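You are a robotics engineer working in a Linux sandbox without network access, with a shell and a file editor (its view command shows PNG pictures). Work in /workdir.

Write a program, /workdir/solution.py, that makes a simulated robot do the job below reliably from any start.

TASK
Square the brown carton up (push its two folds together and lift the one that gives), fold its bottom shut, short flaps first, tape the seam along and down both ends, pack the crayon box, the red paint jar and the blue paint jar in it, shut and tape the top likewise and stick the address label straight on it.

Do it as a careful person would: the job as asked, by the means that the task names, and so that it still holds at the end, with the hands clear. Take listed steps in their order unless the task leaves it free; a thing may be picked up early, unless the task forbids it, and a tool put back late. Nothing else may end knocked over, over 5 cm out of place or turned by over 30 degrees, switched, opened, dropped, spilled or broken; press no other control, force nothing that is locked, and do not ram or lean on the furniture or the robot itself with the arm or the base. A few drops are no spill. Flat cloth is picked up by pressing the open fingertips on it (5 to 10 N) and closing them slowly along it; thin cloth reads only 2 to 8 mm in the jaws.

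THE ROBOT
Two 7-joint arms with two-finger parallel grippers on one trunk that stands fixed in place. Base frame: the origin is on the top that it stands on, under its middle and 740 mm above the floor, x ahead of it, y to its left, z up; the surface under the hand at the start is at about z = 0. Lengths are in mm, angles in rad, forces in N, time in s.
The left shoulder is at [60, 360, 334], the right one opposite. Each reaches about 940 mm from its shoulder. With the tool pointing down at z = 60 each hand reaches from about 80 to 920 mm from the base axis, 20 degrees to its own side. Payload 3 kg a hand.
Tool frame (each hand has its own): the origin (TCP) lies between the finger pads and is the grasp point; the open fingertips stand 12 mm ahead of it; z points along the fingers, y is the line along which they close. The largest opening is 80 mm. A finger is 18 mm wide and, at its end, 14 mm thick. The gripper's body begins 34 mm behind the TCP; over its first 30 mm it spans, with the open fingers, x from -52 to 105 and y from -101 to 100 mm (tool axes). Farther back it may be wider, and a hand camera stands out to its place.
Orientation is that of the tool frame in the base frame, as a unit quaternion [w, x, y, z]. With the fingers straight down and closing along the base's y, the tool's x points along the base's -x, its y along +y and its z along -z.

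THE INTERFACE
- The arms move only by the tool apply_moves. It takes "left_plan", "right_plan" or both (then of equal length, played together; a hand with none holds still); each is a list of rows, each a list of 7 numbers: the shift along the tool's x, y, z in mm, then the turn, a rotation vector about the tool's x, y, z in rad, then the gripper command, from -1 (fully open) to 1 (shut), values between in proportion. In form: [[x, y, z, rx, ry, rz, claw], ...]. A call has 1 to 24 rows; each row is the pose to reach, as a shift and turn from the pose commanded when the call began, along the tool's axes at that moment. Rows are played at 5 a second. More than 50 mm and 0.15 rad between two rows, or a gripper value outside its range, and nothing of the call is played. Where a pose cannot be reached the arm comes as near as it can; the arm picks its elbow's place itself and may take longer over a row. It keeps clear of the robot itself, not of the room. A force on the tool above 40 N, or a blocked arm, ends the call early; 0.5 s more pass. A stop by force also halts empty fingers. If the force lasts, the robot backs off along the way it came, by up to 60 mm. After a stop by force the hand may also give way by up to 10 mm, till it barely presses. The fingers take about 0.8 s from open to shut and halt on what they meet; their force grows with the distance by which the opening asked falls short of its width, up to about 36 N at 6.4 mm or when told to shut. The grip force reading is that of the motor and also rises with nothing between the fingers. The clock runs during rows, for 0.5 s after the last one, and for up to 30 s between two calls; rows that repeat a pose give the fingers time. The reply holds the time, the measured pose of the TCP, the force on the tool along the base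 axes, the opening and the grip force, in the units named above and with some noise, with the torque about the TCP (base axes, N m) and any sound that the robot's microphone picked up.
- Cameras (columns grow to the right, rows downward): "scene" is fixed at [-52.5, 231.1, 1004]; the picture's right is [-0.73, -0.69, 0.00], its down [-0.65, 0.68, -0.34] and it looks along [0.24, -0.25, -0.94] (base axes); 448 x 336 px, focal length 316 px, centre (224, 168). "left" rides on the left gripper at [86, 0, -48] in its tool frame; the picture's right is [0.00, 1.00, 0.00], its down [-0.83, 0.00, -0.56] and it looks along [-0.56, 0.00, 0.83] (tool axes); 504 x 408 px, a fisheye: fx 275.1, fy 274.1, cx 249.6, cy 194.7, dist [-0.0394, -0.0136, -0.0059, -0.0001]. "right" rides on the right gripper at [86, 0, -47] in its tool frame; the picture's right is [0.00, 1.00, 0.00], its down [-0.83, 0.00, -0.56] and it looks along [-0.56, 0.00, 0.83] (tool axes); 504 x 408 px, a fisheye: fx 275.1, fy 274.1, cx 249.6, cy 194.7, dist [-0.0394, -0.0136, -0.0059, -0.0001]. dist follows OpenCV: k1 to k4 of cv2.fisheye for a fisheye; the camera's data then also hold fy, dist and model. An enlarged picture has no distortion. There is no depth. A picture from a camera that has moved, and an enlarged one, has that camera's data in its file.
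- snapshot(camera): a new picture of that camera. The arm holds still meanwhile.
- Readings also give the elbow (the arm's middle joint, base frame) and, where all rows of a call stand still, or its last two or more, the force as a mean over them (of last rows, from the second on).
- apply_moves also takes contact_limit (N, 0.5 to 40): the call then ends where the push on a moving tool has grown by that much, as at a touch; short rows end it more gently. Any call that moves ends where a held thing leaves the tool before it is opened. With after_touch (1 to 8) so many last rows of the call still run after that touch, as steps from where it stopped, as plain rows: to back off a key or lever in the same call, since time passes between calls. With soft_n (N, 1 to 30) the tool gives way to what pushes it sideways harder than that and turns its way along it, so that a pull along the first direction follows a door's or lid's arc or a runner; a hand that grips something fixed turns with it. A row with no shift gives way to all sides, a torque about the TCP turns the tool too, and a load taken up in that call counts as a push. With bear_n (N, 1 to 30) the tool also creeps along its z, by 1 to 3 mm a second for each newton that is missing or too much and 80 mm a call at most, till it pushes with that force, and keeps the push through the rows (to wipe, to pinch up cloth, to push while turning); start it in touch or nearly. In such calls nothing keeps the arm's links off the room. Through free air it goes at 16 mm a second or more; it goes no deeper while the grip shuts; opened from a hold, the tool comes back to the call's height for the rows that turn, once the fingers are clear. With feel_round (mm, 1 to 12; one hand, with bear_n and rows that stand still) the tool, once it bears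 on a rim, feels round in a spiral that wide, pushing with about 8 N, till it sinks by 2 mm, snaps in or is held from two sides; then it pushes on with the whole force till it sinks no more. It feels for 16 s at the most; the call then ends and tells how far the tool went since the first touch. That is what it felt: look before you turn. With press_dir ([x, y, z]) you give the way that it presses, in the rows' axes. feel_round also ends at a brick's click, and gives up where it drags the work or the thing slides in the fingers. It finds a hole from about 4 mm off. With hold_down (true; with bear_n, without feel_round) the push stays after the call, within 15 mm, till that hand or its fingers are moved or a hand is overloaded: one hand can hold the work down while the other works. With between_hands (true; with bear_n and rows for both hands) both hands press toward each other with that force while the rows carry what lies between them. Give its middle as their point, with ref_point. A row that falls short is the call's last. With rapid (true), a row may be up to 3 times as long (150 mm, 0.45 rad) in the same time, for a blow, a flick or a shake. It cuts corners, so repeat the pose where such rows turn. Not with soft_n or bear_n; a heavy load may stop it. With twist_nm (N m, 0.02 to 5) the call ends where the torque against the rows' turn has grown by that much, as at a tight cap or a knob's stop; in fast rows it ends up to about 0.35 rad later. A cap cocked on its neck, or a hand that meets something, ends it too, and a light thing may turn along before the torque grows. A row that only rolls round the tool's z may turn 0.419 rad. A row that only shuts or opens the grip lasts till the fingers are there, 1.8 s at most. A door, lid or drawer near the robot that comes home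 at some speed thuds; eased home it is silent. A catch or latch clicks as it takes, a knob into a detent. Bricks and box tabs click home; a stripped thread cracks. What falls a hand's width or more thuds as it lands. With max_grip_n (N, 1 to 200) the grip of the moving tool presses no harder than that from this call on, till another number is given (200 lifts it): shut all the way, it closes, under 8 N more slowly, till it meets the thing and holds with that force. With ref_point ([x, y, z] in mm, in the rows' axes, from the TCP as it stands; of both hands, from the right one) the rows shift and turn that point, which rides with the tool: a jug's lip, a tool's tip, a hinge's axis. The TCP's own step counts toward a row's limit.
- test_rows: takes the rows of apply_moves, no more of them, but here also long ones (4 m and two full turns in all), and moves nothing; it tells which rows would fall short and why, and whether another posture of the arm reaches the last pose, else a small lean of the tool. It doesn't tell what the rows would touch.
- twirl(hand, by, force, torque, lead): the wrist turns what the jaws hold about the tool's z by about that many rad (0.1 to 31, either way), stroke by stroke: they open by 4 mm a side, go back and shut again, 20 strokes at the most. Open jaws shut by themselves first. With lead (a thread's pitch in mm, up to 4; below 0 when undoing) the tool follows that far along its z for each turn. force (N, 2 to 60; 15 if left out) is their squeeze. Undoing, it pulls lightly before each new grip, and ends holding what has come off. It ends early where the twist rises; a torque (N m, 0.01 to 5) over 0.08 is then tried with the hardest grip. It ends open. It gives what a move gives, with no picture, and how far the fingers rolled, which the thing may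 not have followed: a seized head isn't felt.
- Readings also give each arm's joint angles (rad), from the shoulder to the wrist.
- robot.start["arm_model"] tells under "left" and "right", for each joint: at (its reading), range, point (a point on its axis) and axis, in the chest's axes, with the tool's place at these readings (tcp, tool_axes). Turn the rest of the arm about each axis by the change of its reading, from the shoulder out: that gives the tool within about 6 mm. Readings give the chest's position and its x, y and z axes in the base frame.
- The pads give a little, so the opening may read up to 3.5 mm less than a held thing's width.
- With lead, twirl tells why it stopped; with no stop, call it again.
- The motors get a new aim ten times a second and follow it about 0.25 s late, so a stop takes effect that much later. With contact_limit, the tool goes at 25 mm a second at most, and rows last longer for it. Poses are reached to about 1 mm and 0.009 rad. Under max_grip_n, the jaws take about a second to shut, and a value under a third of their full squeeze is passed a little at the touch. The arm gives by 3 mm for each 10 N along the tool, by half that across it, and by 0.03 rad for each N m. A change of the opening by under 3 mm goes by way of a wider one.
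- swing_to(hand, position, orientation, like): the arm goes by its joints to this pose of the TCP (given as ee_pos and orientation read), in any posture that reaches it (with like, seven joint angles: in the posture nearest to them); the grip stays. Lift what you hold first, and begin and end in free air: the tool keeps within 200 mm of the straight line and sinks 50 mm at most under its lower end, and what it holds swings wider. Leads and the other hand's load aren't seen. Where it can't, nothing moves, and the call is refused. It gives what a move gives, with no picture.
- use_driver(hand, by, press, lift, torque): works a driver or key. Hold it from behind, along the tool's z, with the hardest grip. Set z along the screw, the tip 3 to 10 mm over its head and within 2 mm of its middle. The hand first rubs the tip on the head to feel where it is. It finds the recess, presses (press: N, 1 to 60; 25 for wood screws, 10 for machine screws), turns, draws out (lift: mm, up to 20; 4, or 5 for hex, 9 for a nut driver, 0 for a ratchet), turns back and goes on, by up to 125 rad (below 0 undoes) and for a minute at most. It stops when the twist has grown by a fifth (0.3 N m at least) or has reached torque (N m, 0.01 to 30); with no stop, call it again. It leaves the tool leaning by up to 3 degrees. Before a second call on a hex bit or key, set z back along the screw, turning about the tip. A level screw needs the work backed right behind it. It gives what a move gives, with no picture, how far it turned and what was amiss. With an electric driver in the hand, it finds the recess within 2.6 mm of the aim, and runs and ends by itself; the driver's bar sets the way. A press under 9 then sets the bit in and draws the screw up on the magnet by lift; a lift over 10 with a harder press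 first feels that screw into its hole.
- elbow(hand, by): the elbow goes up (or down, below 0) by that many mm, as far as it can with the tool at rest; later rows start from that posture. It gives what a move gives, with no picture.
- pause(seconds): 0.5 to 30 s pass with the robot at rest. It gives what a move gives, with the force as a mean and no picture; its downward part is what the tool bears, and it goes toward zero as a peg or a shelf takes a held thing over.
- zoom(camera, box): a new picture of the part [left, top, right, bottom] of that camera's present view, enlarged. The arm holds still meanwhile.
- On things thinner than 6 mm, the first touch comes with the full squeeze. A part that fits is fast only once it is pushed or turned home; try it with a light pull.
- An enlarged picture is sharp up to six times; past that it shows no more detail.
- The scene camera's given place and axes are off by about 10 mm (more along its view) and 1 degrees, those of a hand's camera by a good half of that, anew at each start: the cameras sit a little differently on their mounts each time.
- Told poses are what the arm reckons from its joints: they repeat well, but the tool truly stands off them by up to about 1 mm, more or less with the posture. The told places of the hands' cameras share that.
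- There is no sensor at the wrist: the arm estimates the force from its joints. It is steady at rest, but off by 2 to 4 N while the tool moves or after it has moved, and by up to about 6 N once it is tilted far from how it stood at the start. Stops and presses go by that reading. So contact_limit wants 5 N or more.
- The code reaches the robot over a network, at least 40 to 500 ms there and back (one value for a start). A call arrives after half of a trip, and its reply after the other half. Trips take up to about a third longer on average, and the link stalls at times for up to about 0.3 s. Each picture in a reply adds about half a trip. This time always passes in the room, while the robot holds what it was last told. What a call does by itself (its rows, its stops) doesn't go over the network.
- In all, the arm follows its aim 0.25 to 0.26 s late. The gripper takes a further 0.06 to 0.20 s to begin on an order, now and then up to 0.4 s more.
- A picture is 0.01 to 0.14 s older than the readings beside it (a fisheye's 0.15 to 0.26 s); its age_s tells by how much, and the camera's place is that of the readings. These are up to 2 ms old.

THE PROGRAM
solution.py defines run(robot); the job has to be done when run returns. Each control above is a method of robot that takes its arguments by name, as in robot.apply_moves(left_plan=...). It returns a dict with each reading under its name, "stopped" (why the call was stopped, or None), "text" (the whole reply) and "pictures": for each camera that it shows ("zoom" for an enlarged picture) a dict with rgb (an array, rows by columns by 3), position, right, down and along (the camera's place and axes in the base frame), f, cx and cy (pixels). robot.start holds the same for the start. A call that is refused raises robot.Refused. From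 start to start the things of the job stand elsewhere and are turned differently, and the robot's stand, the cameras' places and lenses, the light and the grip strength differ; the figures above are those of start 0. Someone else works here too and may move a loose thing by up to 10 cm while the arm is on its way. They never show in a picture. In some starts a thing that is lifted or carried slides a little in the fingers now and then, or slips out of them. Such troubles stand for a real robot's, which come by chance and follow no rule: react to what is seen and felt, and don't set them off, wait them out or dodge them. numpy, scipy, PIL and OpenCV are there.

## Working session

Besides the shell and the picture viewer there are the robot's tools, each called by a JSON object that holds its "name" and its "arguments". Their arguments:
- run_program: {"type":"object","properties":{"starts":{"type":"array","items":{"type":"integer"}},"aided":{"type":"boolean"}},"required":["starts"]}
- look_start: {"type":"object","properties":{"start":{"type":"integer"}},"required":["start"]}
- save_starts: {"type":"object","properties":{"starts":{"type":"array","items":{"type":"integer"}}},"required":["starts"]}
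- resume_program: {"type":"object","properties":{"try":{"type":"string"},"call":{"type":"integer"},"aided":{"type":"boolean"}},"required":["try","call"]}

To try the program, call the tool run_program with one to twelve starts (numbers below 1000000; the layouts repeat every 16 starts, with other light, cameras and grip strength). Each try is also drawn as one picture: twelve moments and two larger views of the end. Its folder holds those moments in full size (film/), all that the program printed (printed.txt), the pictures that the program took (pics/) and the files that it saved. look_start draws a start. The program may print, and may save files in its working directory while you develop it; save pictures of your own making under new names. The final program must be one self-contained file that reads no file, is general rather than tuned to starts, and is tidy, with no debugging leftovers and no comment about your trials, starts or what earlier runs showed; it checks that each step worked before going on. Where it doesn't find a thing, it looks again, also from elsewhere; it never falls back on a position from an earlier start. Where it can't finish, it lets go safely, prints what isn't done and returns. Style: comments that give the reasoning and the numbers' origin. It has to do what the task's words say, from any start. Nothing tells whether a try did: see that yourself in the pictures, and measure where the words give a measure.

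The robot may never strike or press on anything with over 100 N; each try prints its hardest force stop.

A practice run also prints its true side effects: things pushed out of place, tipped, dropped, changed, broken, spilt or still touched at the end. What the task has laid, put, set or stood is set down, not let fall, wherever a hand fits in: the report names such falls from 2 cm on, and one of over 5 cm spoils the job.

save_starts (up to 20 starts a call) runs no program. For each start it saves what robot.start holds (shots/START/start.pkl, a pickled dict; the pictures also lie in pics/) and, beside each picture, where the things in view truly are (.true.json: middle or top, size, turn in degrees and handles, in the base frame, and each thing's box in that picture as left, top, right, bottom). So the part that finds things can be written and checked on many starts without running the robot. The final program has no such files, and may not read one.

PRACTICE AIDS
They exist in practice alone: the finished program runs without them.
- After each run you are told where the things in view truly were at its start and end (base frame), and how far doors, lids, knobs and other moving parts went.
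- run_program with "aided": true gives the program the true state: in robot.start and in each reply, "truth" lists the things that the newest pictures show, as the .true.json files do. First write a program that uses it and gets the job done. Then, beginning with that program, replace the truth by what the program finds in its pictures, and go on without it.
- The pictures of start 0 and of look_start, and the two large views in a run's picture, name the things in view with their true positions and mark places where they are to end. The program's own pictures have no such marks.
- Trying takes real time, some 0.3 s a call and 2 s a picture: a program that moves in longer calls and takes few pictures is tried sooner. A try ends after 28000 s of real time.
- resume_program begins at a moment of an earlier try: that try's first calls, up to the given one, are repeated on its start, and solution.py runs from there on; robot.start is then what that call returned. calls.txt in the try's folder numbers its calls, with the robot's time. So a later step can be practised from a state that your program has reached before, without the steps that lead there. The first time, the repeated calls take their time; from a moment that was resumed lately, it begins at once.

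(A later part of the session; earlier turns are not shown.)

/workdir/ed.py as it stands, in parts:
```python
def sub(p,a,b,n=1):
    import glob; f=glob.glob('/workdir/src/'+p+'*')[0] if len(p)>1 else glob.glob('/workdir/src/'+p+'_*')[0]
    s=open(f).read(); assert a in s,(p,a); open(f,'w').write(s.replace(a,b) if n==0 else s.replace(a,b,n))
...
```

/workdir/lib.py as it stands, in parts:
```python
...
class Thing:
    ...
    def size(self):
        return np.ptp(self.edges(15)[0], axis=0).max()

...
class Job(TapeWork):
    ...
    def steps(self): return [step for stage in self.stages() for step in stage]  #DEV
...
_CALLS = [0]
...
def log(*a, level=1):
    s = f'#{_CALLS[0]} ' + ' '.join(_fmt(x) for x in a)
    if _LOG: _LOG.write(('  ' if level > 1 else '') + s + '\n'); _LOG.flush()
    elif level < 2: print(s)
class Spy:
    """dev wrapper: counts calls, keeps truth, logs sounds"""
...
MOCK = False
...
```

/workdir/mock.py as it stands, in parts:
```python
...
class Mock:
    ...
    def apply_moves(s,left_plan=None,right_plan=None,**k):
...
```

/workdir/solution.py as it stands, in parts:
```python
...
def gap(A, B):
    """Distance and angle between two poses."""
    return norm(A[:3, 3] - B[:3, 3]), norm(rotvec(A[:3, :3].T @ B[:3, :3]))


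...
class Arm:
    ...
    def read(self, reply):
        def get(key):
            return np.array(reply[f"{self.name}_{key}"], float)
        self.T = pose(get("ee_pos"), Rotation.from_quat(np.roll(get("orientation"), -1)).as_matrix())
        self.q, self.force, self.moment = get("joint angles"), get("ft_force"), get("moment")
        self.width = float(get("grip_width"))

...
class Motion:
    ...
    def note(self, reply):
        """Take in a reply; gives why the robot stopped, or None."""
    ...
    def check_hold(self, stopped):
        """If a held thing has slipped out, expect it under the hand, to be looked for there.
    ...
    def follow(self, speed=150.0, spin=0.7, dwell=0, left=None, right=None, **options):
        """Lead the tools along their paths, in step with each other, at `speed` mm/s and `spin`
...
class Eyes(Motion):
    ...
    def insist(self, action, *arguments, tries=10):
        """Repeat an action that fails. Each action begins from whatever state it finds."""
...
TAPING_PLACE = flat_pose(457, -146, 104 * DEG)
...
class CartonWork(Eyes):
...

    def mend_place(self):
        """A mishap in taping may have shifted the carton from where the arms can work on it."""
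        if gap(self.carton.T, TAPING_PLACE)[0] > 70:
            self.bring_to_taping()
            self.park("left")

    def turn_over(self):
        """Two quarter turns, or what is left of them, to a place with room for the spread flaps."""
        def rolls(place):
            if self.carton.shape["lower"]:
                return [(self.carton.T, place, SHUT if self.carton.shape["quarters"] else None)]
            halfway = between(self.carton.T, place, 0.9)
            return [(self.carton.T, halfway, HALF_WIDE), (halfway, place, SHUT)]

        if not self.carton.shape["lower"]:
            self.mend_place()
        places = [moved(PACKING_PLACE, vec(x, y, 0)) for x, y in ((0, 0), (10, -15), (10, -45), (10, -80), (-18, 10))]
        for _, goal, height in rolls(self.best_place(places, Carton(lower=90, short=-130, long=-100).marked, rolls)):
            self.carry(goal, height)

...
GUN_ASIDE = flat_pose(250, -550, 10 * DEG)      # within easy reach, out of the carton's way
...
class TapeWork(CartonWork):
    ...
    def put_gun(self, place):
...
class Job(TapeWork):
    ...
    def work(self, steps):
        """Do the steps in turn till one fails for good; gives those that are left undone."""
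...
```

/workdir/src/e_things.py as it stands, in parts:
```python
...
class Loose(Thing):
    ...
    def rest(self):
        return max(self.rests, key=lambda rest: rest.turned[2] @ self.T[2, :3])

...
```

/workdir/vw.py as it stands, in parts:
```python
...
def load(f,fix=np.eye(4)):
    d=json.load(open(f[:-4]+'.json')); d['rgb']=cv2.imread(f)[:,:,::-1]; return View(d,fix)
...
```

View /workdir/v/m.png

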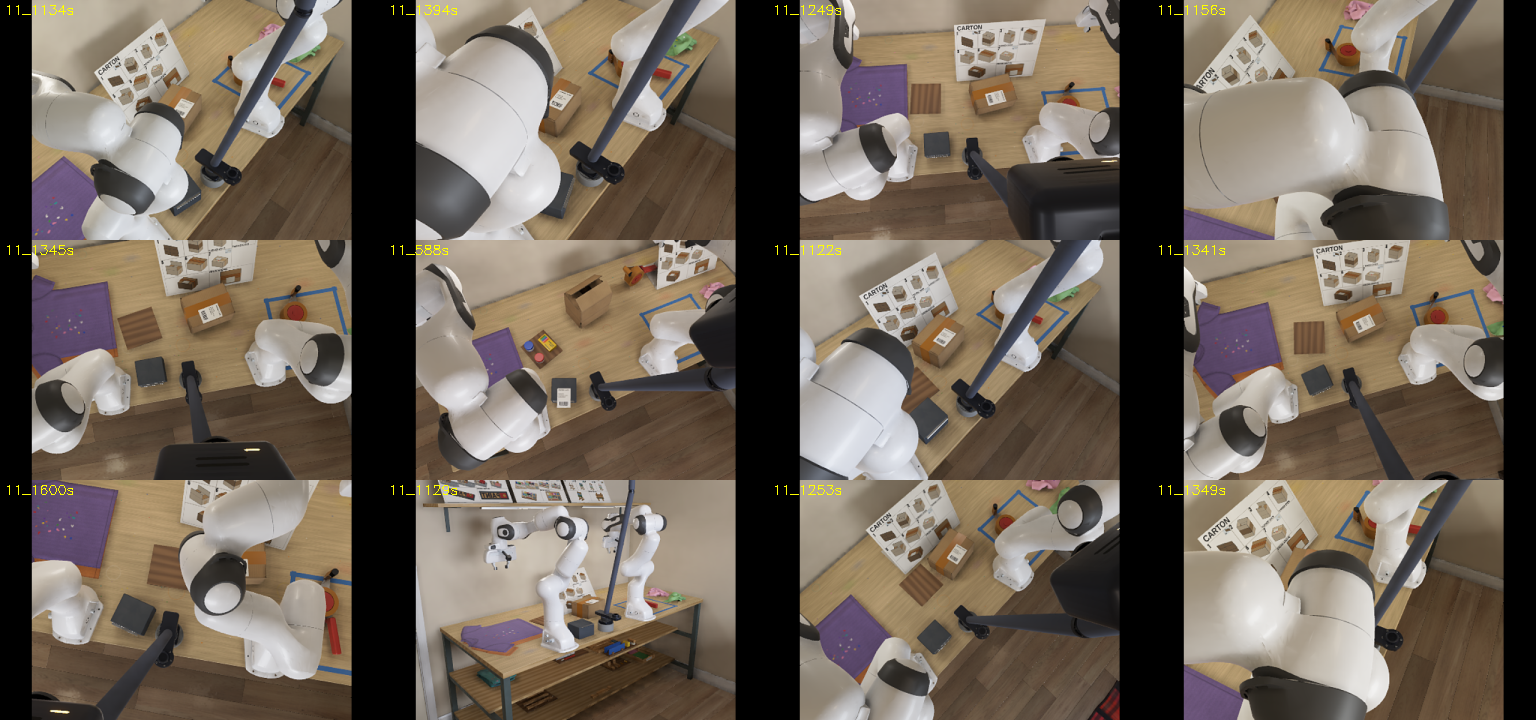

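```bash
cd /workdir; cat > q2.py <<'EOF'
from ed import *
sub('g','''    def mend_place(self):
        """A mishap in taping may have shifted the carton from where the arms can work on it."""
        if gap(self.carton.T, TAPING_PLACE)[0] > 70:
''','''    def mend_place(self, leftward=70):
        """A mishap in taping may have shifted the carton from where the arms can work on it: by over
        70 mm in any direction, or by over `leftward` toward the left arm."""
        if gap(self.carton.T, TAPING_PLACE)[0] > 70 or self.carton.T[1, 3] - TAPING_PLACE[1, 3] > leftward:
''')
sub('h','''            self.mend_place()
''','''            self.mend_place(leftward=20)        # any farther, and the two forearms meet over the seam
''')
EOF
python3 q2.py; sed -n 88,110p src/e_things.py; python3 build.py t/full.py; ./m.sh 4 11 2>&1 | tail -8; python3 build.py final; awk 'length>120' solution.py | wc -l; grep -c "DEV\|MOCK\|truth" solution.py; diff solution.py final_087.py; python3 -m pyflakes solution.py
```

```text
    def guesses(self):
        return [self.lying(rest.turned, (*self.middle()[:2], z)) for z in self.levels for rest in self.rests]


def tape_gun():
    """Lying on its side plate, x toward its nose; the handle and the roll's hub are red. It can also
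    stand on its roll and nose, on its roll and handle, or on its back, and is then taken by handle
    or roll, whichever is higher. With the plate upward, it needs two quarter turns."""
    nose, tail, back = (turn(Y, a * DEG) @ turn(X, b * DEG) for a, b in ((48, -90), (-22, -90), (-7, 90)))
    rests = [Rest(UPRIGHT, (-42, -19, 31), Y, HANDLE, UPRIGHT),
             Rest(nose, (-58, -19, 27), Z, 35, turn(X, 40 * DEG) @ nose),
             Rest(turn(X, 180 * DEG), (-52, -19, 23), Y, HANDLE, nose),
             Rest(tail, (47, -27, 27), Z, 53, turn(X, 40 * DEG) @ tail),
             Rest(back, (37, 48, 29), Z, 50, turn(X, -40 * DEG) @ back)]
    return Loose("tape gun", [[RED], [RED], [ORANGE]],
                 [Block((-153.5, -30, 13), (-25, -8, 40)), Post(HUB, 37, 53.5, 54.5), Post(HUB, 54, 5, 53)],
                 [Block((-39, -35, 0), (80, 25, 3)), Post(ROLLER, 14, 0, 51),
                  Block((-85, -8, 0), (0, 14, 51), flat_pose(*ROLLER[:2], -48 * DEG))], rests, [0], 0.5)


def label():
    """x runs from the end that is pinched to the other."""
== 4
s3 place [457.0 -146.0] 108.5 6;s6 place [443.0 -226.0] 108.0 6;s12 place [457.0 -146.0] 104.0 6;s17 place [300.0 -130.0] 100.0 6;s18 DONE;
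== 11
s3 place [457.0 -146.0] 108.5 6;s6 place [443.0 -226.0] 108.0 6;s12 place [457.0 -146.0] 104.0 6;s17 place [290.0 -130.0] 100.0 6;s18 DONE;
0
0
1080,1081c1080,1081
<     stand on its roll and nose, on its roll and handle, or on its back, and is then taken by handle
<     or roll, whichever is higher. With the plate upward, it needs two quarter turns."""
---
>     stand on its roll and nose, on its roll and handle, or on its back. With the plate upward, it
>     needs two quarter turns."""
1086c1086
<              Rest(tail, (47, -27, 27), Z, 53, turn(X, 40 * DEG) @ tail),
---
>              Rest(tail, (-58, -19, 27), Z, 35, turn(X, 40 * DEG) @ tail),
1642,1645c1642,1644
<     def mend_place(self, leftward=70):
<         """A mishap in taping may have shifted the carton from where the arms can work on it: by over
<         70 mm in any direction, or by over `leftward` toward the left arm."""
<         if gap(self.carton.T, TAPING_PLACE)[0] > 70 or self.carton.T[1, 3] - TAPING_PLACE[1, 3] > leftward:
---
>     def mend_place(self):
>         """A mishap in taping may have shifted the carton from where the arms can work on it."""
>         if gap(self.carton.T, TAPING_PLACE)[0] > 70:
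1893c1892
<             self.mend_place(leftward=20)        # any farther, and the two forearms meet over the seam
---
>             self.mend_place()
2062,2068d2060
< 
<     def search(self, thing, hands, reach=240, spin=90):
<         """The leaflet is so light that a mishap of the right hand may have shifted it unfelt."""
<         super().search(thing, hands, reach, spin)
<         if thing is not self.leaflet and "right" in hands and gap(self.leaflet.T, LEAFLET_ASIDE)[0] < 200:
<             views = self.look("right", at(LEAFLET_ASIDE, (-230, -215, 400)), self.leaflet.middle())
<             self.spot(self.leaflet, views, (16, 6), (100, 25))
python3.13: No module named pyflakes
```

```bash
cd /workdir; python3 - <<'EOF'
from PIL import Image
ims=[Image.open(f'runs/087_start{s}/film.png') for s in (245,250,253)]
print(ims[0].size)
w,h=ims[0].size
c=[i.crop((0,int(h*0.56),w,h)) for i in ims]
o=Image.new('RGB',(w,sum(i.size[1] for i in c)))
y=0
for i in c: o.paste(i,(0,y)); y+=i.size[1]
o.thumbnail((1300,1400)); o.save('v/m2.png')
EOF
for s in 1 4 7 11 13 0 2 3 5 6 8 9 10 12 14 15; do [ -f runs/088_start$s/log.txt ] && { echo $s; grep "put right" runs/088_start$s/log.txt; }; done; cat runs/087_start247/printed.txt | tail -12
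```

```text
(1280, 1000)
4
7
#442 put right tape gun 2 False
#482 put right tape gun 2 True
#510 put right tape gun 1 True
#683 put right tape gun 0 True
13
8
10
Trying again, as the tape gun slipped out of the fingers.
Trying again, as the right arm met something on its way.
Trying again, as the right hand found no way to [ 557. -623.  124.].
Trying again, as the right hand found no way to [ 557. -623.  124.].
Trying again, as the right hand found no way to [ 557. -623.  124.].
Trying again, as the right hand found no way to [ 557. -623.  124.].
Trying again, as the right hand found no way to [ 557. -623.  124.].
Trying again, as the right hand found no way to [ 557. -623.  124.].
Trying again, as the right hand found no way to [ 557. -623.  124.].
Could not tape the bottom: the right hand found no way to [ 557. -623.  124.].
Not done: tape the bottom; turn the carton over; spread the top flaps; pack the crayon box; pack the red paint jar; pack the blue paint jar; fold the top shut; bring the carton to the taping place; tape the top; put the tape gun back; lay the label on; press the label on; take the carton off the leaflet's place; put the leaflet back.
```

View /workdir/v/m2.png

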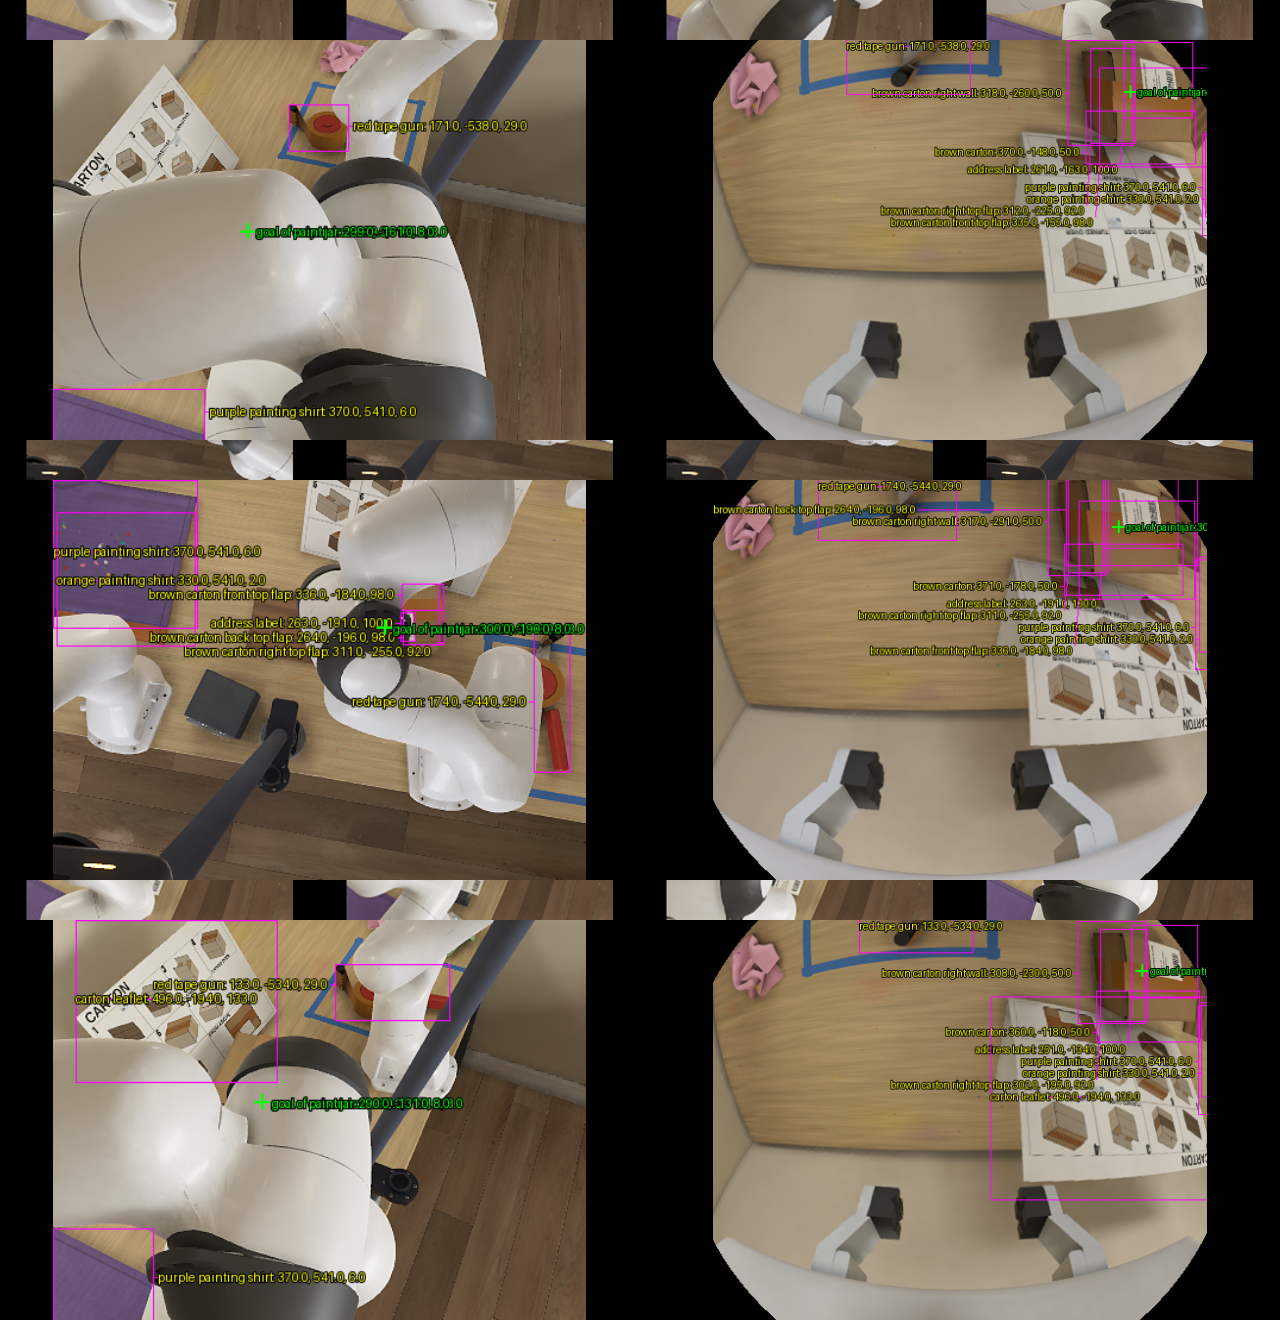

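```bash
cd /workdir; cp solution.py final_089.py; grep -l "put right tape gun 3" runs/*/log.txt; grep -h -A12 "put right tape gun 3" runs/*/log.txt | grep -v "^  " | cut -c1-140 | grep "put right\|take\|FAILED" | head -30; echo; grep -l "put right tape gun 4" runs/*/log.txt; cat t/x11.py; grep -n "def put_right" -A48 src/*.py | cut -d- -f3- | cut -c1-150
```

```text
runs/066_start10/log.txt
runs/066_start11/log.txt
runs/066_start6/log.txt
runs/074_start7/log.txt
runs/076_start13/log.txt
#172 put right tape gun 3 True
#176 take tape gun 33.9
#229 put right tape gun 3 True
#237 take tape gun 34.0
#267 put right tape gun 3 True
#273 take tape gun 33.8
#295 put right tape gun 3 True
#302 take tape gun 34.0
#170 put right tape gun 3 True
#174 take tape gun 34.3
#240 put right tape gun 3 True
#245 take tape gun 34.3
#221 put right tape gun 3 True
#225 take tape gun 34.2
#288 put right tape gun 3 False
#294 take tape gun 34.0
#309 put right tape gun 3 True
#313 take tape gun 34.0

runs/074_start7/log.txt
def run(robot):
    # fault injection: the jaws open somewhere on the near wall of the first strip
    job = Job(Spy(robot)); follow = job.follow
    rng = np.random.default_rng(int(robot.start['left_ee_pos'][0] * 10)); st = dict(n=int(rng.integers(1, 3)))
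    def faulty(**k):
        f = sys._getframe(1)
        if st['n'] and f.f_code.co_name == 'lead' and f.f_back.f_code.co_name == 'roll' and len(k['right']) == 5:
            st['n'] -= 1; cut = int(rng.integers(2, 5)); log('INJECT', cut)
            follow(**dict(k, right=k['right'][:cut]))
            job.note(job.robot.apply_moves(right_plan=[[0, 0, 0, 0, 0, 0, 0.3]] * 8 + [[0, 0, 0, 0, 0, 0, 1]] * 7))
            job.check_hold(None)
            k = dict(k, right=k['right'][cut:])
        return follow(**k)
    job.follow = faulty
    try:
        for n in range(6):
            if job.work(job.steps()[n:n + 1]): log('UNDONE', n); break
        log('DONE')
    except Exception: log('CRASH', traceback.format_exc()[-900:])
src/f_eyes.py:156:    def put_right(self, thing, hand):
        """Take a fallen thing as it lies and set it down on bare table, tipped toward its proper side."""
        rest = thing.rest()
        self.park(OTHER[hand])
        self.grip(hand, rest.width + 28)

        def paths(T):
            """To the grips at which the hand points down and stays off the thing and the table."""
            ends = [thing.lying(R, (0, 0, 0)) for R in (rest.turned, tilted)]
            for side, lean in itertools.product((1, -1), (-45, -30, -20, 0, 20, 30, 45)):
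                G = pose(rest.pinch, turn(rest.across, lean * DEG) @ axes(-rest.turned[2], y=side * rest.across))
                centres = at(G, HAND_BALLS[:, :3])
                room = [at(end, centres)[:, 2] for end in ends] + [thing.distance(at(thing.T, centres))]
                if (room > HAND_BALLS[:, 3]).all() and all((end @ G)[2, 2] < -0.35 for end in ends):
                    yield [T @ G @ pose(-Z * 90), T @ G]

        how, tilted = {"skip": [thing], "fingers": False, "least": -20}, rest.tilted
        if not self.choices(hand, paths(thing.T), **how):
            tilted = rest.turned        # first bring it within better reach
        log("put right", thing.name, [r is rest for r in thing.rests].index(True), tilted is rest.tilted)  #DEV
        path = self.reach_for(thing, hand, lambda T: list(paths(T)), **how)
        if thing.rest() is rest:
            self.fallen = thing, [hand]     # if the jaws miss it, it lies otherwise than it seemed to
            self.move(hand, *path, speed=25, contact_limit=12)
            self.take(hand, thing, rest.width, np.insert(thing.rims()[::3], 3, 10, axis=1))
            self.fallen = None
            self.follow(**{hand: [moved(path[-1], Z * 60)]}, speed=60)
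            self.set_down(hand, tilted)
            self.search(thing, [hand], 120)

    def fetch(self, thing, hand, opening, paths, **how):
        """Like reach_for, for a thing that may have fallen so that it can't be taken as it lies."""
        for _ in range(4):
            if thing.upright():
                with contextlib.suppress(Failed):
                    self.grip(hand, opening)
                    path = self.reach_for(thing, hand, paths, **how)
                    if thing.upright():
                        return path
            self.put_right(thing, hand)
        raise Failed(f"the {thing.name} would not lie so that it can be taken")

    def insist(self, action, *arguments, tries=10):
        """Repeat an action that fails. Each action begins from whatever state it finds."""
        for arm in self.arm.values():
            arm.balked.clear()
        for tries_left in reversed(range(tries)):
            try:
                if self.fallen:
```

```bash
cd /workdir; grep -n "class Rest" -B2 -A10 src/e_things.py; grep -n "^Rest" -A3 src/e_things.py; grep -n "class Spy" -A30 src/*.py t/*.py | cut -c1-170 | head -45; python3 - <<'EOF'
import pickle
for s in (7,13,4,8,10,1,2,3,5):
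    try: print(s, pickle.load(open(f'shots/{s}/start.pkl','rb'))['left_ee_pos'])
    except Exception as e: print(s,e)
EOF
for s in 7 13 4 8 10; do echo $s; python3 lg.py 088_start$s 1 | grep -A14 INJECT | grep "INJECT\|FAILED" | head -3; python3 lg.py 088_start$s 1 | grep "spot carton 16" | awk '$1>130 {print $1,$8,$9}' | head -5 | tr '\n' ';'; echo; done
```

```text
71:Rest = collections.namedtuple("Rest", "turned pinch across width tilted")
72-UPRIGHT = np.eye(3)
73-ITEM_LEVELS = (4, 27, 105)      # on the table, the board or the carton's floor; on the box; on a flap
74-
src/dev.py:16:class Spy:
src/dev.py-17-    """dev wrapper: counts calls, keeps truth, logs sounds"""
src/dev.py-18-    def __init__(s, robot):
src/dev.py-19-        s._r = robot; s.start = robot.start; s.Refused = robot.Refused; s.truth = {}
src/dev.py-20-        s._take(robot.start)
src/dev.py-21-    def _take(s, r):
src/dev.py-22-        jars = []
src/dev.py-23-        for t in r.get('truth') or []:
src/dev.py-24-            t = dict(t); t.pop('box', None); t['call'] = _CALLS[0]
src/dev.py-25-            if t['name'] == 'paint jar': jars.append(t)
src/dev.py-26-            s.truth[t['name']] = t
src/dev.py-27-        if jars: s.truth['jars'] = jars
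src/dev.py-28-    def __getattr__(s, n):
src/dev.py-29-        f = getattr(s._r, n)
src/dev.py-30-        def g(**k):
src/dev.py-31-            r = f(**k)
src/dev.py-32-            if n != 'test_rows': _CALLS[0] += 1
src/dev.py-33-            s._take(r)
src/dev.py-34-            for line in r.get('text', '').split('\n'):
src/dev.py-35-                if line and n != 'test_rows' and not line.startswith(('t:', 'stopped', 'stops so far', 'left_', 'right_', 'chest', 'left joints', 'right joi
src/dev.py-36-            return r
src/dev.py-37-        return g
src/dev.py-38-MOCK = False
src/dev.py-39-Tint = collections.namedtuple("Tint", "weights contrast")
src/dev.py-40-import sys, types
src/dev.py-41-TRUE = {'carton': 'brown carton', 'leaflet': 'carton leaflet', 'tape gun': 'red tape gun', 'label': 'address label', 'goods board': 'goods board', 'crayon b
src/dev.py-42-def dev_dump(name, obj):
src/dev.py-43-    if not _LOG: return
src/dev.py-44-    g = globals(); mod = types.ModuleType('lib'); mod.__dict__.update({k: v for k, v in g.items() if not k.startswith('__')}); sys.modules['lib'] = mod
src/dev.py-45-    for v in list(g.values()):
src/dev.py-46-        if isinstance(v, type) and v.__name__ in ('Block', 'Post', 'Balls', 'Thing', 'Carton', 'View', 'Tint', 'Stowage', 'Loose', 'Rest'): v.__module__ = '
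7 [496.7, 390.7, 324.8]
13 [597.9, 213.6, 243.6]
4 [482.3, 224.4, 265.8]
8 [525.5, 185.9, 285.8]
10 [672.4, 28.0, 314.0]
1 [552.7, 0.2, 329.0]
2 [510.7, 252.3, 258.2]
3 [521.3, 311.0, 307.7]
5 [515.8, 163.6, 296.6]
7
166 s5 INJECT 3
172 s5 FAILED the tape gun slid in the fingers tape > lay_tape > roll > check_grip > break_off
232 s5 INJECT 4
155 [454.5 -143.5];157 [454.0 -142.7];201 [449.2 -112.0];223 [448.8 -113.0];265 [447.0 -90.7];
13
158 s5 INJECT 4
164 s5 FAILED the tape gun slid in the fingers tape > lay_tape > roll > check_grip > break_off
146 [459.0 -146.5];148 [458.7 -146.8];192 [453.7 -115.8];216 [453.5 -116.3];270 [454.2 -114.5];
4
155 s5 INJECT 3
161 s5 FAILED the tape gun slid in the fingers tape > lay_tape > roll > check_grip > break_off
233 s5 INJECT 2
145 [454.0 -147.0];202 [452.2 -141.8];223 [451.7 -141.0];265 [450.5 -130.2];286 [450.2 -129.8];
8
155 s5 INJECT 2
161 s5 FAILED the tape gun slid in the fingers tape > lay_tape > roll > check_grip > break_off
221 s5 INJECT 4
146 [457.2 -147.0];190 [450.2 -120.0];212 [450.8 -120.5];263 [450.2 -119.0];288 [451.2 -119.5];
10
160 s5 INJECT 4
166 s5 FAILED the tape gun slid in the fingers tape > lay_tape > roll > check_grip > break_off
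149 [456.3 -148.8];151 [456.3 -149.0];195 [447.3 -117.0];218 [446.5 -117.0];273 [449.0 -118.5];
```

```bash
cd /workdir; awk '/^def run\(robot\)/{n=NR} {a[NR]=$0} END{for(i=n;i<=NR;i++) print a[i]}' runs/066_start10/solution.py; for s in 10 11 6; do python3 lg.py 066_start$s 1 | grep "INJECT\|put right\|FAILED" | head -4; done; grep -n "def set_down" -A26 src/f_eyes.py | cut -d- -f2- ; grep -n "def take_gun" -A22 src/h_tape.py | cut -d- -f2-
```

```text
def run(robot):
    rng = np.random.default_rng(int(robot.start['left_ee_pos'][0] * 10)); st = dict(count=0, plan=[int(rng.integers(1, 4)), int(rng.integers(3, 6)), int(rng.integers(6, 10))])
    class Fault(Spy):
        def __getattr__(s, n):
            g = Spy.__getattr__(s, n)
            def h(**k):
                r = g(**k)
                if n == 'swing_to' and k['hand'] == 'right' and job.arm['right'].held is job.gun and 'put_right' not in [f.name for f in traceback.extract_stack()]:
                    st['count'] += 1
                    if st['plan'] and st['count'] >= st['plan'][0]:
                        log('INJECT', st['plan'].pop(0), r['right_ee_pos']); st['count'] = 0
                        r = s.apply_moves(right_plan=[[0, 0, 0, 0, 0, 0, -1]] * 8 + [[0, 0, 0, 0, 0, 0, 1]] * 7)
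                return r
            return h
    job = Job(Fault(robot))
    try:
        log('UNDONE', [s[0] for s in job.work(job.steps()[:6] + [job.steps()[14]])]); job.clear_hands()
    except Exception: log('CRASH', traceback.format_exc()[-900:])
133 s5 INJECT 1 (286.5 -692.1 296.4)
136 s5 FAILED the tape gun slipped out of the fingers tape > lay_tape > travel > go_to > <genexpr> > swing > check_hold
157 s5 INJECT 5 (551.2 -441.2 269.5)
160 s5 FAILED the tape gun slipped out of the fingers tape > lay_tape > travel > go_to > swing > check_hold
132 s5 INJECT 3 (343.3 -840.2 295.0)
135 s5 FAILED the tape gun slipped out of the fingers tape > lay_tape > travel > go_to > swing > check_hold
153 s5 put right tape gun 2 True
184 s5 put right tape gun 1 True
128 s5 FAILED the jaws missed the tape gun tape > lay_tape > take_gun > take
143 s5 INJECT 2 (280.5 -774.8 305.2)
146 s5 FAILED the tape gun slipped out of the fingers tape > lay_tape > travel > go_to > swing > check_hold
157 s5 put right tape gun 1 True
142:    def set_down(self, hand, tilted=UPRIGHT):
        """Put down what the hand holds, with these axes and on bare table if it can get there."""
        arm = self.arm[hand]
        place = max(BARE[hand], key=lambda p: min(thing.distance(vec(*p, 50)) for thing in self.things))
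        for yaw in (-30, 0, -60, -100, 45, -140, 90, 135, 180):     # best first, for the tape gun
            G = arm.held.lying(turn(Z, yaw * DEG) @ tilted, (*place, 0)) @ arm.held_at
            try:
                self.travel(hand, [moved(G, Z * 70), moved(G, Z * 30)], least=5)
                break
            except Failed:
                if not arm.held:
                    raise
        self.lower(hand)

    def put_right(self, thing, hand):
        """Take a fallen thing as it lies and set it down on bare table, tipped toward its proper side."""
        rest = thing.rest()
        self.park(OTHER[hand])
        self.grip(hand, rest.width + 28)

        def paths(T):
            """To the grips at which the hand points down and stays off the thing and the table."""
            ends = [thing.lying(R, (0, 0, 0)) for R in (rest.turned, tilted)]
            for side, lean in itertools.product((1, -1), (-45, -30, -20, 0, 20, 30, 45)):
                G = pose(rest.pinch, turn(rest.across, lean * DEG) @ axes(-rest.turned[2], y=side * rest.across))
                centres = at(G, HAND_BALLS[:, :3])
                room = [at(end, centres)[:, 2] for end in ends] + [thing.distance(at(thing.T, centres))]
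75:    def take_gun(self):
        """If the gun lies too near the arm's foot, the inner finger draws it out as the jaws shut."""
        path = self.fetch(self.gun, "right", 80, self.gun_paths, least=-8, fingers=False)
        if self.gun_home is None:
            self.gun_home = self.gun.T
        self.move("right", *path[1:], speed=70)
        self.follow(right=[(path[-1], opening) for opening in np.linspace(80, HANDLE, 10)])
        self.gun.T = path[-1] @ inv(GUN_GRIP)
        self.take("right", self.gun, HANDLE, GUN_BALLS)
        self.hub_at_grasp = self.hub_in_hand()
        if norm(self.hub_at_grasp) > 9:     # the camera alone may err by 7 mm
            self.let_go("right", 46, self.gun.T)
            raise Failed("the tape gun does not sit right in the jaws")
        self.move("right", *path[1::-1], speed=70)

    def put_gun(self, place):
        if not self.arm["right"].held:
            self.take_gun()
        elif self.gun_slide() > 10:
            self.arm["right"].load = carried(SLID_BALLS, GUN_GRIP)
        paths = self.gun_paths(moved(place, Z * 1.5))       # the gun sags by that much in the grip
        path = paths[self.travel("right", *paths, least=-8, fingers=False, load=NO_LOAD)]
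        if not self.follow(right=path[1:2], speed=70):
```

```bash
cd /workdir; cat > t/x12.py <<'EOF'
def run(robot):
    import time
    t0 = time.time()
    class Bounded(Spy):
        def __getattr__(s, n):
            if _CALLS[0] > 290 or time.time() - t0 > 1000: raise RuntimeError('time is up')
            return Spy.__getattr__(s, n)
    job = Job(Bounded(robot)); follow = job.follow
    st = dict(n=1)
    def faulty(**k):
        f = sys._getframe(1)
        if st['n'] and f.f_code.co_name == 'lead' and f.f_back.f_code.co_name == 'roll' and len(k['right']) == 5:
            st['n'] -= 1; cut = 3; log('INJECT', cut)
            follow(**dict(k, right=k['right'][:cut]))
            job.note(job.robot.apply_moves(right_plan=[[0, 0, 0, 0, 0, 0, 0.3]] * 8 + [[0, 0, 0, 0, 0, 0, 1]] * 7))
            job.check_hold(None)
            k = dict(k, right=k['right'][cut:])
        return follow(**k)
    try:
        if robot.start['left_ee_pos'][1] > 170:
            job.follow = faulty
            for n in range(6):
                if job.work(job.steps()[n:n + 1]): log('UNDONE', n); break
        else:
            job.work(job.steps()[:2])
            gun = job.gun; true = list(gun.rests)
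            for _ in range(2):
                gun.rests[0] = true[0]._replace(pinch=(-52, -19, 31), tilted=true[1].turned)
                gun.rests[1] = true[1]._replace(tilted=true[3].turned)
                for _ in range(4):
                    if gun.rest() is true[3]: break
                    job.insist(job.put_right, gun, 'right', tries=2)
                gun.rests[:] = true
                log('STAGED', gun.rest() is true[3])
                job.insist(job.take_gun, tries=4)
                job.put_gun(GUN_ASIDE)
                log('RECOVERED')
        log('DONE')
    except Exception: log('CRASH', traceback.format_exc()[-600:])
EOF
python3 build.py t/x12.py; grep -n "self.rests" src/e_things.py; python3 -c "import ast;ast.parse(open('solution.py').read())"
```

```text
81:        self.rests, self.levels = rests, levels
84:        return max(self.rests, key=lambda rest: rest.turned[2] @ self.T[2, :3])
90:        return [self.lying(rest.turned, (*self.middle()[:2], z)) for z in self.levels for rest in self.rests]
```

{"name": "run_program", "arguments": {"starts": [7,13,1,10], "aided": true}}

```text
start 7: the program ran to its end; ended at 659 s after 293 calls; force stops 0; side effects: parcel gun is still touched; picture: runs/089_start7/film.png
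truly, at the start (base frame, mm): crayon box middle [348.0, 145.0, 17.0], turned 21.0 degrees; brown carton inside top [81.0, -87.0, 74.0], turned -88.0 degrees; paint jar middle [278.0, 213.0, 26.0], turned 18.0 degrees; paint jar middle [364.0, 241.0, 26.0], turned 18.0 degrees; address label middle [27.0, 177.0, 75.0], turned -113.0 degrees; carton leaflet middle [492.0, -173.0, 133.0], turned -92.0 degrees; purple painting shirt middle [370.0, 541.0, 6.0], its own corners (two of the hem, then the upper outer ends) [[203.0, 310.0, 8.0], [536.0, 310.0, 3.0], [622.0, 655.0, 3.0], [118.0, 655.0, 8.0]], the middle of its top edge [370.0, 744.0, 6.0], 100% lying open; orange painting shirt middle [330.0, 541.0, 2.0], its own corners (two of the hem, then the upper outer ends) [[163.0, 310.0, 2.0], [497.0, 310.0, 2.0], [582.0, 656.0, 2.0], [78.0, 656.0, 3.0]], the middle of its top edge [330.0, 744.0, 2.0], 100% lying open; goods board middle [335.0, 184.0, 3.0], turned 18.0 degrees
truly, at the end (base frame, mm): brown carton middle [388.0, -163.0, 119.0], turned -76.0 degrees; crayon box middle [348.0, 145.0, 17.0], turned 21.0 degrees; paint jar middle [278.0, 213.0, 26.0], turned 18.0 degrees; paint jar middle [364.0, 241.0, 26.0], turned 18.0 degrees; address label middle [27.0, 177.0, 75.0], turned -113.0 degrees; red tape gun middle [528.0, -434.0, 225.0], turned 106.0 degrees; brown carton right wall middle [483.0, -244.0, 119.0], turned to 89.9 degrees (shut 90.0, open 0.0); brown carton right bottom flap middle [474.0, -209.0, 164.0], turned to 88.0 degrees (shut 90.0, open 0.0); brown carton left bottom flap middle [442.0, -81.0, 165.0], turned to 87.0 degrees (shut 90.0, open 0.0); brown carton left wall middle [433.0, -46.0, 119.0], turned to 89.9 degrees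 (shut 90.0, open 0.0); brown carton back bottom flap middle [500.0, -134.0, 189.0], turned to 52.6 degrees (shut 90.0, open 0.0); brown carton right top flap middle [483.0, -243.0, 39.0], turned to 1.0 degrees (shut 90.0, open 0.0); brown carton front bottom flap middle [416.0, -156.0, 189.0], turned to 52.5 degrees (shut 90.0, open 0.0); brown carton back wall middle [528.0, -127.0, 119.0], turned to 90.1 degrees (shut 90.0, open 0.0); brown carton left top flap middle [433.0, -47.0, 39.0], turned to 0.3 degrees (shut 90.0, open 0.0); brown carton front top flap middle [389.0, -163.0, 35.0], turned to 0.4 degrees (shut 90.0, open 0.0)
truly, parts that move: brown carton back top flap turns from 90 (shut) to 0 (open) degrees: 0 at the start, -0.2 to 0.9 on the way, 0.9 at the end; brown carton front top flap turns from 90 (shut) to 0 (open) degrees: 0 at the start, -0.1 to 0.7 on the way, 0.4 at the end; brown carton left top flap turns from 90 (shut) to 0 (open) degrees: 0 at the start, 0 to 0.5 on the way, 0.3 at the end; brown carton back wall turns from 90 (shut) to 0 (open) degrees: 178 at the start, 45 to 178 on the way, 90.1 at the end; brown carton back bottom flap turns from 90 (shut) to 0 (open) degrees: 0 at the start, 0 to 90.3 on the way, 52.6 at the end; brown carton left wall turns from 90 (shut) to 0 (open) degrees: 2 at the start, 2 to 135 on the way, 89.9 at the end; brown carton right top flap turns from 90 (shut) to 0 (open) degrees: -0 at the start, -0 to 1 on the way, 1 at the end; brown carton left bottom flap turns from 90 (shut) to 0 (open) degrees: 0 at the start, 0 to 149.5 on the way, 87 at the end
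Trying again, as the tape gun slipped out of the fingers.
Trying again, as the tape gun slipped out of the fingers.
Trying again, as the tape gun slid in the fingers.
Could not tape the bottom: time is up.

start 13: the program ran to its end; ended at 678 s after 284 calls; force stops 0; side effects: none; picture: runs/089_start13/film.png
truly, at the start (base frame, mm): crayon box middle [308.0, 177.0, 17.0], turned -179.0 degrees; brown carton inside top [85.0, -130.0, 74.0], turned -95.0 degrees; paint jar middle [350.0, 89.0, 26.0], turned 178.0 degrees; paint jar middle [260.0, 92.0, 26.0], turned 178.0 degrees; address label middle [41.0, 169.0, 75.0], turned -84.0 degrees; carton leaflet middle [499.0, -191.0, 133.0], turned -95.0 degrees; goods board middle [306.0, 135.0, 3.0], turned 178.0 degrees; brown carton back top flap middle [199.0, -280.0, 11.0], turned to 0.0 degrees (shut 90.0, open 0.0); brown carton front top flap middle [211.0, -141.0, 2.0], turned to 0.0 degrees (shut 90.0, open 0.0); brown carton left top flap middle [209.0, -110.0, 8.0], turned to 0.0 degrees (shut 90.0, open 0.0)
truly, at the end (base frame, mm): brown carton middle [386.0, -157.0, 119.0], turned -75.0 degrees; crayon box middle [308.0, 177.0, 17.0], turned -179.0 degrees; brown carton inside top [456.0, -138.0, 161.0], turned -75.0 degrees; paint jar middle [350.0, 89.0, 26.0], turned 178.0 degrees; paint jar middle [260.0, 92.0, 26.0], turned 178.0 degrees; address label middle [41.0, 169.0, 75.0], turned -84.0 degrees; brown carton left bottom flap middle [438.0, -74.0, 163.0], turned to 90.0 degrees (shut 90.0, open 0.0); brown carton right bottom flap middle [473.0, -202.0, 163.0], turned to 90.0 degrees (shut 90.0, open 0.0); brown carton left wall middle [429.0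, -40.0, 119.0], turned to 89.8 degrees (shut 90.0, open 0.0); brown carton right wall middle [483.0, -236.0, 119.0], turned to 89.8 degrees (shut 90.0, open 0.0); brown carton front bottom flap middle [421.0, -148.0, 167.0], turned to 90.3 degrees (shut 90.0, open 0.0); brown carton back bottom flap middle [491.0, -129.0, 167.0], turned to 90.3 degrees (shut 90.0, open 0.0); brown carton back wall middle [525.0, -119.0, 119.0], turned to 90.2 degrees (shut 90.0, open 0.0); brown carton left top flap middle [429.0, -40.0, 39.0], turned to 0.3 degrees (shut 90.0, open 0.0); brown carton right top flap middle [483.0, -236.0, 39.0], turned to 0.0 degrees (shut 90.0, open 0.0); brown carton front top flap middle [387.0, -157.0, 35.0], turned to 0.2 degrees (shut 90.0, open 0.0)
truly, parts that move: brown carton back top flap turns from 90 (shut) to 0 (open) degrees: 0 at the start, 0 to 0.9 on the way, 0.8 at the end; brown carton front top flap turns from 90 (shut) to 0 (open) degrees: 0 at the start, 0 to 0.7 on the way, 0.2 at the end; brown carton left top flap turns from 90 (shut) to 0 (open) degrees: 0 at the start, 0 to 0.5 on the way, 0.3 at the end; brown carton back wall turns from 90 (shut) to 0 (open) degrees: 178 at the start, 45 to 178 on the way, 90.2 at the end; brown carton left wall turns from 90 (shut) to 0 (open) degrees: 2 at the start, 2 to 135 on the way, 89.8 at the end; brown carton back bottom flap turns from 90 (shut) to 0 (open) degrees: 0 at the start, 0 to 90.4 on the way, 90.3 at the end; brown carton front bottom flap turns from 90 (shut) to 0 (open) degrees: 0 at the start, 0 to 90.4 on the way, 90.3 at the end; brown carton left bottom flap turns from 90 (shut) to 0 (open) degrees: 0 at the start, 0 to 148.6 on the way, 90 at the end
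Trying again, as the leaflet did not stay where it was put.
Trying again, as the tape gun slid in the fingers.

start 1: the program ran to its end; ended at 540 s after 243 calls; force stops 0; side effects: none; picture: runs/089_start1/film.png
truly, at the start (base frame, mm): crayon box middle [285.0, 76.0, 17.0], turned 109.0 degrees; paint jar middle [214.0, 9.0, 26.0], turned 106.0 degrees; paint jar middle [189.0, 96.0, 26.0], turned 106.0 degrees; address label middle [8.0, 148.0, 75.0], turned -77.0 degrees; carton leaflet middle [526.0, -138.0, 133.0], turned -97.0 degrees; red tape gun middle [165.0, -541.0, 29.0], turned 13.0 degrees
truly, at the end (base frame, mm): brown carton middle [79.0, -172.0, 2.0], turned -73.0 degrees; crayon box middle [285.0, 76.0, 17.0], turned 109.0 degrees; brown carton inside top [39.0, -184.0, 74.0], turned -73.0 degrees; paint jar middle [214.0, 9.0, 26.0], turned 106.0 degrees; paint jar middle [189.0, 96.0, 26.0], turned 106.0 degrees; address label middle [8.0, 148.0, 75.0], turned -77.0 degrees; red tape gun middle [253.0, -551.0, 29.0], turned 10.0 degrees; carton leaflet middle [506.0, -842.0, 133.0], turned -89.0 degrees; pink rag middle [259.0, -897.0, 18.0], its own corners [[256.0, -933.0, 1.0], [303.0, -817.0, 3.0], [286.0, -844.0, 25.0], [194.0, -1008.0, 1.0]], 29% lying open; brown carton right top flap middle [205.0, -312.0, 4.0], turned to -0.0 degrees (shut 90.0, open 0.0); brown carton right wall middle [128.0, -335.0, 4.0], turned to 2.0 degrees (shut 90.0, open 0.0); brown carton back top flap middle [200.0, -282.0, 11.0], turned to 0.0 degrees (shut 90.0, open 0.0); brown carton back wall middle [119.0, -306.0, 11.0], turned to 178.0 degrees (shut 90.0, open 0.0); green rag middle [73.0, -893.0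, 18.0], its own corners [[6.0, -955.0, 3.0], [42.0, -883.0, 1.0], [103.0, -765.0, 1.0], [64.0, -940.0, 4.0]], 27% lying open; purple painting shirt middle [370.0, 541.0, 6.0], its own corners (two of the hem, then the upper outer ends) [[203.0, 310.0, 8.0], [536.0, 310.0, 3.0], [621.0, 655.0, 3.0], [118.0, 655.0, 8.0]], the middle of its top edge [370.0, 744.0, 6.0], 100% lying open; brown carton back bottom flap middle [39.0, -330.0, 11.0], turned to 0.0 degrees (shut 90.0, open 0.0)
truly, parts that move: brown carton right top flap turns from 90 (shut) to 0 (open) degrees: -0 at the start, -0 to -0 on the way, -0 at the end; brown carton back top flap turns from 90 (shut) to 0 (open) degrees: 0 at the start, 0 to 0 on the way, 0 at the end; brown carton back wall turns from 90 (shut) to 0 (open) degrees: 178 at the start, 178 to 178 on the way, 178 at the end; brown carton front top flap turns from 90 (shut) to 0 (open) degrees: 0 at the start, 0 to 0 on the way, 0 at the end; brown carton left top flap turns from 90 (shut) to 0 (open) degrees: 0 at the start, 0 to 0 on the way, 0 at the end; brown carton left wall turns from 90 (shut) to 0 (open) degrees: 2 at the start, 2 to 2 on the way, 2 at the end; brown carton back bottom flap turns from 90 (shut) to 0 (open) degrees: 0 at the start, 0 to 0 on the way, 0 at the end; brown carton front bottom flap turns from 90 (shut) to 0 (open) degrees: 0 at the start, 0 to 0 on the way, 0 at the end

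start 10: the program ran to its end; ended at 566 s after 247 calls; force stops 0; side effects: none; picture: runs/089_start10/film.png
truly, at the start (base frame, mm): crayon box middle [214.0, 38.0, 17.0], turned -86.0 degrees; brown carton inside top [50.0, -184.0, 74.0], turned -86.0 degrees; paint jar middle [300.0, 84.0, 26.0], turned -89.0 degrees; paint jar middle [301.0, -6.0, 26.0], turned -89.0 degrees; address label middle [7.0, 149.0, 75.0], turned -105.0 degrees; carton leaflet middle [514.0, -176.0, 133.0], turned -97.0 degrees; red tape gun middle [172.0, -545.0, 29.0], turned 16.0 degrees; brown carton back top flap middle [184.0, -316.0, 11.0], turned to 0.0 degrees (shut 90.0, open 0.0)
truly, at the end (base frame, mm): brown carton middle [92.0, -181.0, 2.0], turned -86.0 degrees; crayon box middle [214.0, 38.0, 17.0], turned -86.0 degrees; brown carton inside top [50.0, -184.0, 74.0], turned -86.0 degrees; paint jar middle [300.0, 84.0, 26.0], turned -89.0 degrees; paint jar middle [301.0, -6.0, 26.0], turned -89.0 degrees; address label middle [7.0, 149.0, 75.0], turned -105.0 degrees; red tape gun middle [252.0, -552.0, 29.0], turned 10.0 degrees; brown carton right top flap middle [182.0, -346.0, 4.0], turned to -0.0 degrees (shut 90.0, open 0.0); brown carton right wall middle [103.0, -351.0, 4.0], turned to 2.0 degrees (shut 90.0, open 0.0); brown carton back top flap middle [184.0, -316.0, 11.0], turned to 0.0 degrees (shut 90.0, open 0.0); brown carton back wall middle [101.0, -321.0, 11.0], turned to 178.0 degrees (shut 90.0, open 0.0); brown carton back bottom flap middle [17.0, -326.0, 11.0], turned to 0.0 degrees (shut 90.0, open 0.0); pink rag middle [259.0, -897.0, 18.0], its own corners [[256.0, -933.0, 1.0], [303.0, -817.0,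 3.0], [286.0, -844.0, 25.0], [194.0, -1008.0, 1.0]], 29% lying open; green rag middle [73.0, -893.0, 18.0], its own corners [[6.0, -955.0, 3.0], [42.0, -883.0, 1.0], [103.0, -765.0, 1.0], [64.0, -940.0, 4.0]], 27% lying open; carton leaflet middle [512.0, -841.0, 133.0], turned -90.0 degrees; purple painting shirt middle [370.0, 541.0, 6.0], its own corners (two of the hem, then the upper outer ends) [[203.0, 310.0, 8.0], [536.0, 310.0, 3.0], [621.0, 655.0, 3.0], [118.0, 655.0, 8.0]], the middle of its top edge [370.0, 744.0, 6.0], 100% lying open
truly, parts that move: brown carton back top flap turns from 90 (shut) to 0 (open) degrees: 0 at the start, 0 to 0 on the way, 0 at the end; brown carton front top flap turns from 90 (shut) to 0 (open) degrees: 0 at the start, 0 to 0 on the way, 0 at the end; brown carton left top flap turns from 90 (shut) to 0 (open) degrees: 0 at the start, 0 to 0 on the way, 0 at the end; brown carton back wall turns from 90 (shut) to 0 (open) degrees: 178 at the start, 178 to 178 on the way, 178 at the end; brown carton left wall turns from 90 (shut) to 0 (open) degrees: 2 at the start, 2 to 2 on the way, 2 at the end; brown carton back bottom flap turns from 90 (shut) to 0 (open) degrees: 0 at the start, 0 to 0 on the way, 0 at the end; brown carton left bottom flap turns from 90 (shut) to 0 (open) degrees: 0 at the start, 0 to 0 on the way, 0 at the end; brown carton front bottom flap turns from 90 (shut) to 0 (open) degrees: 0 at the start, 0 to 0 on the way, 0 at the end
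```

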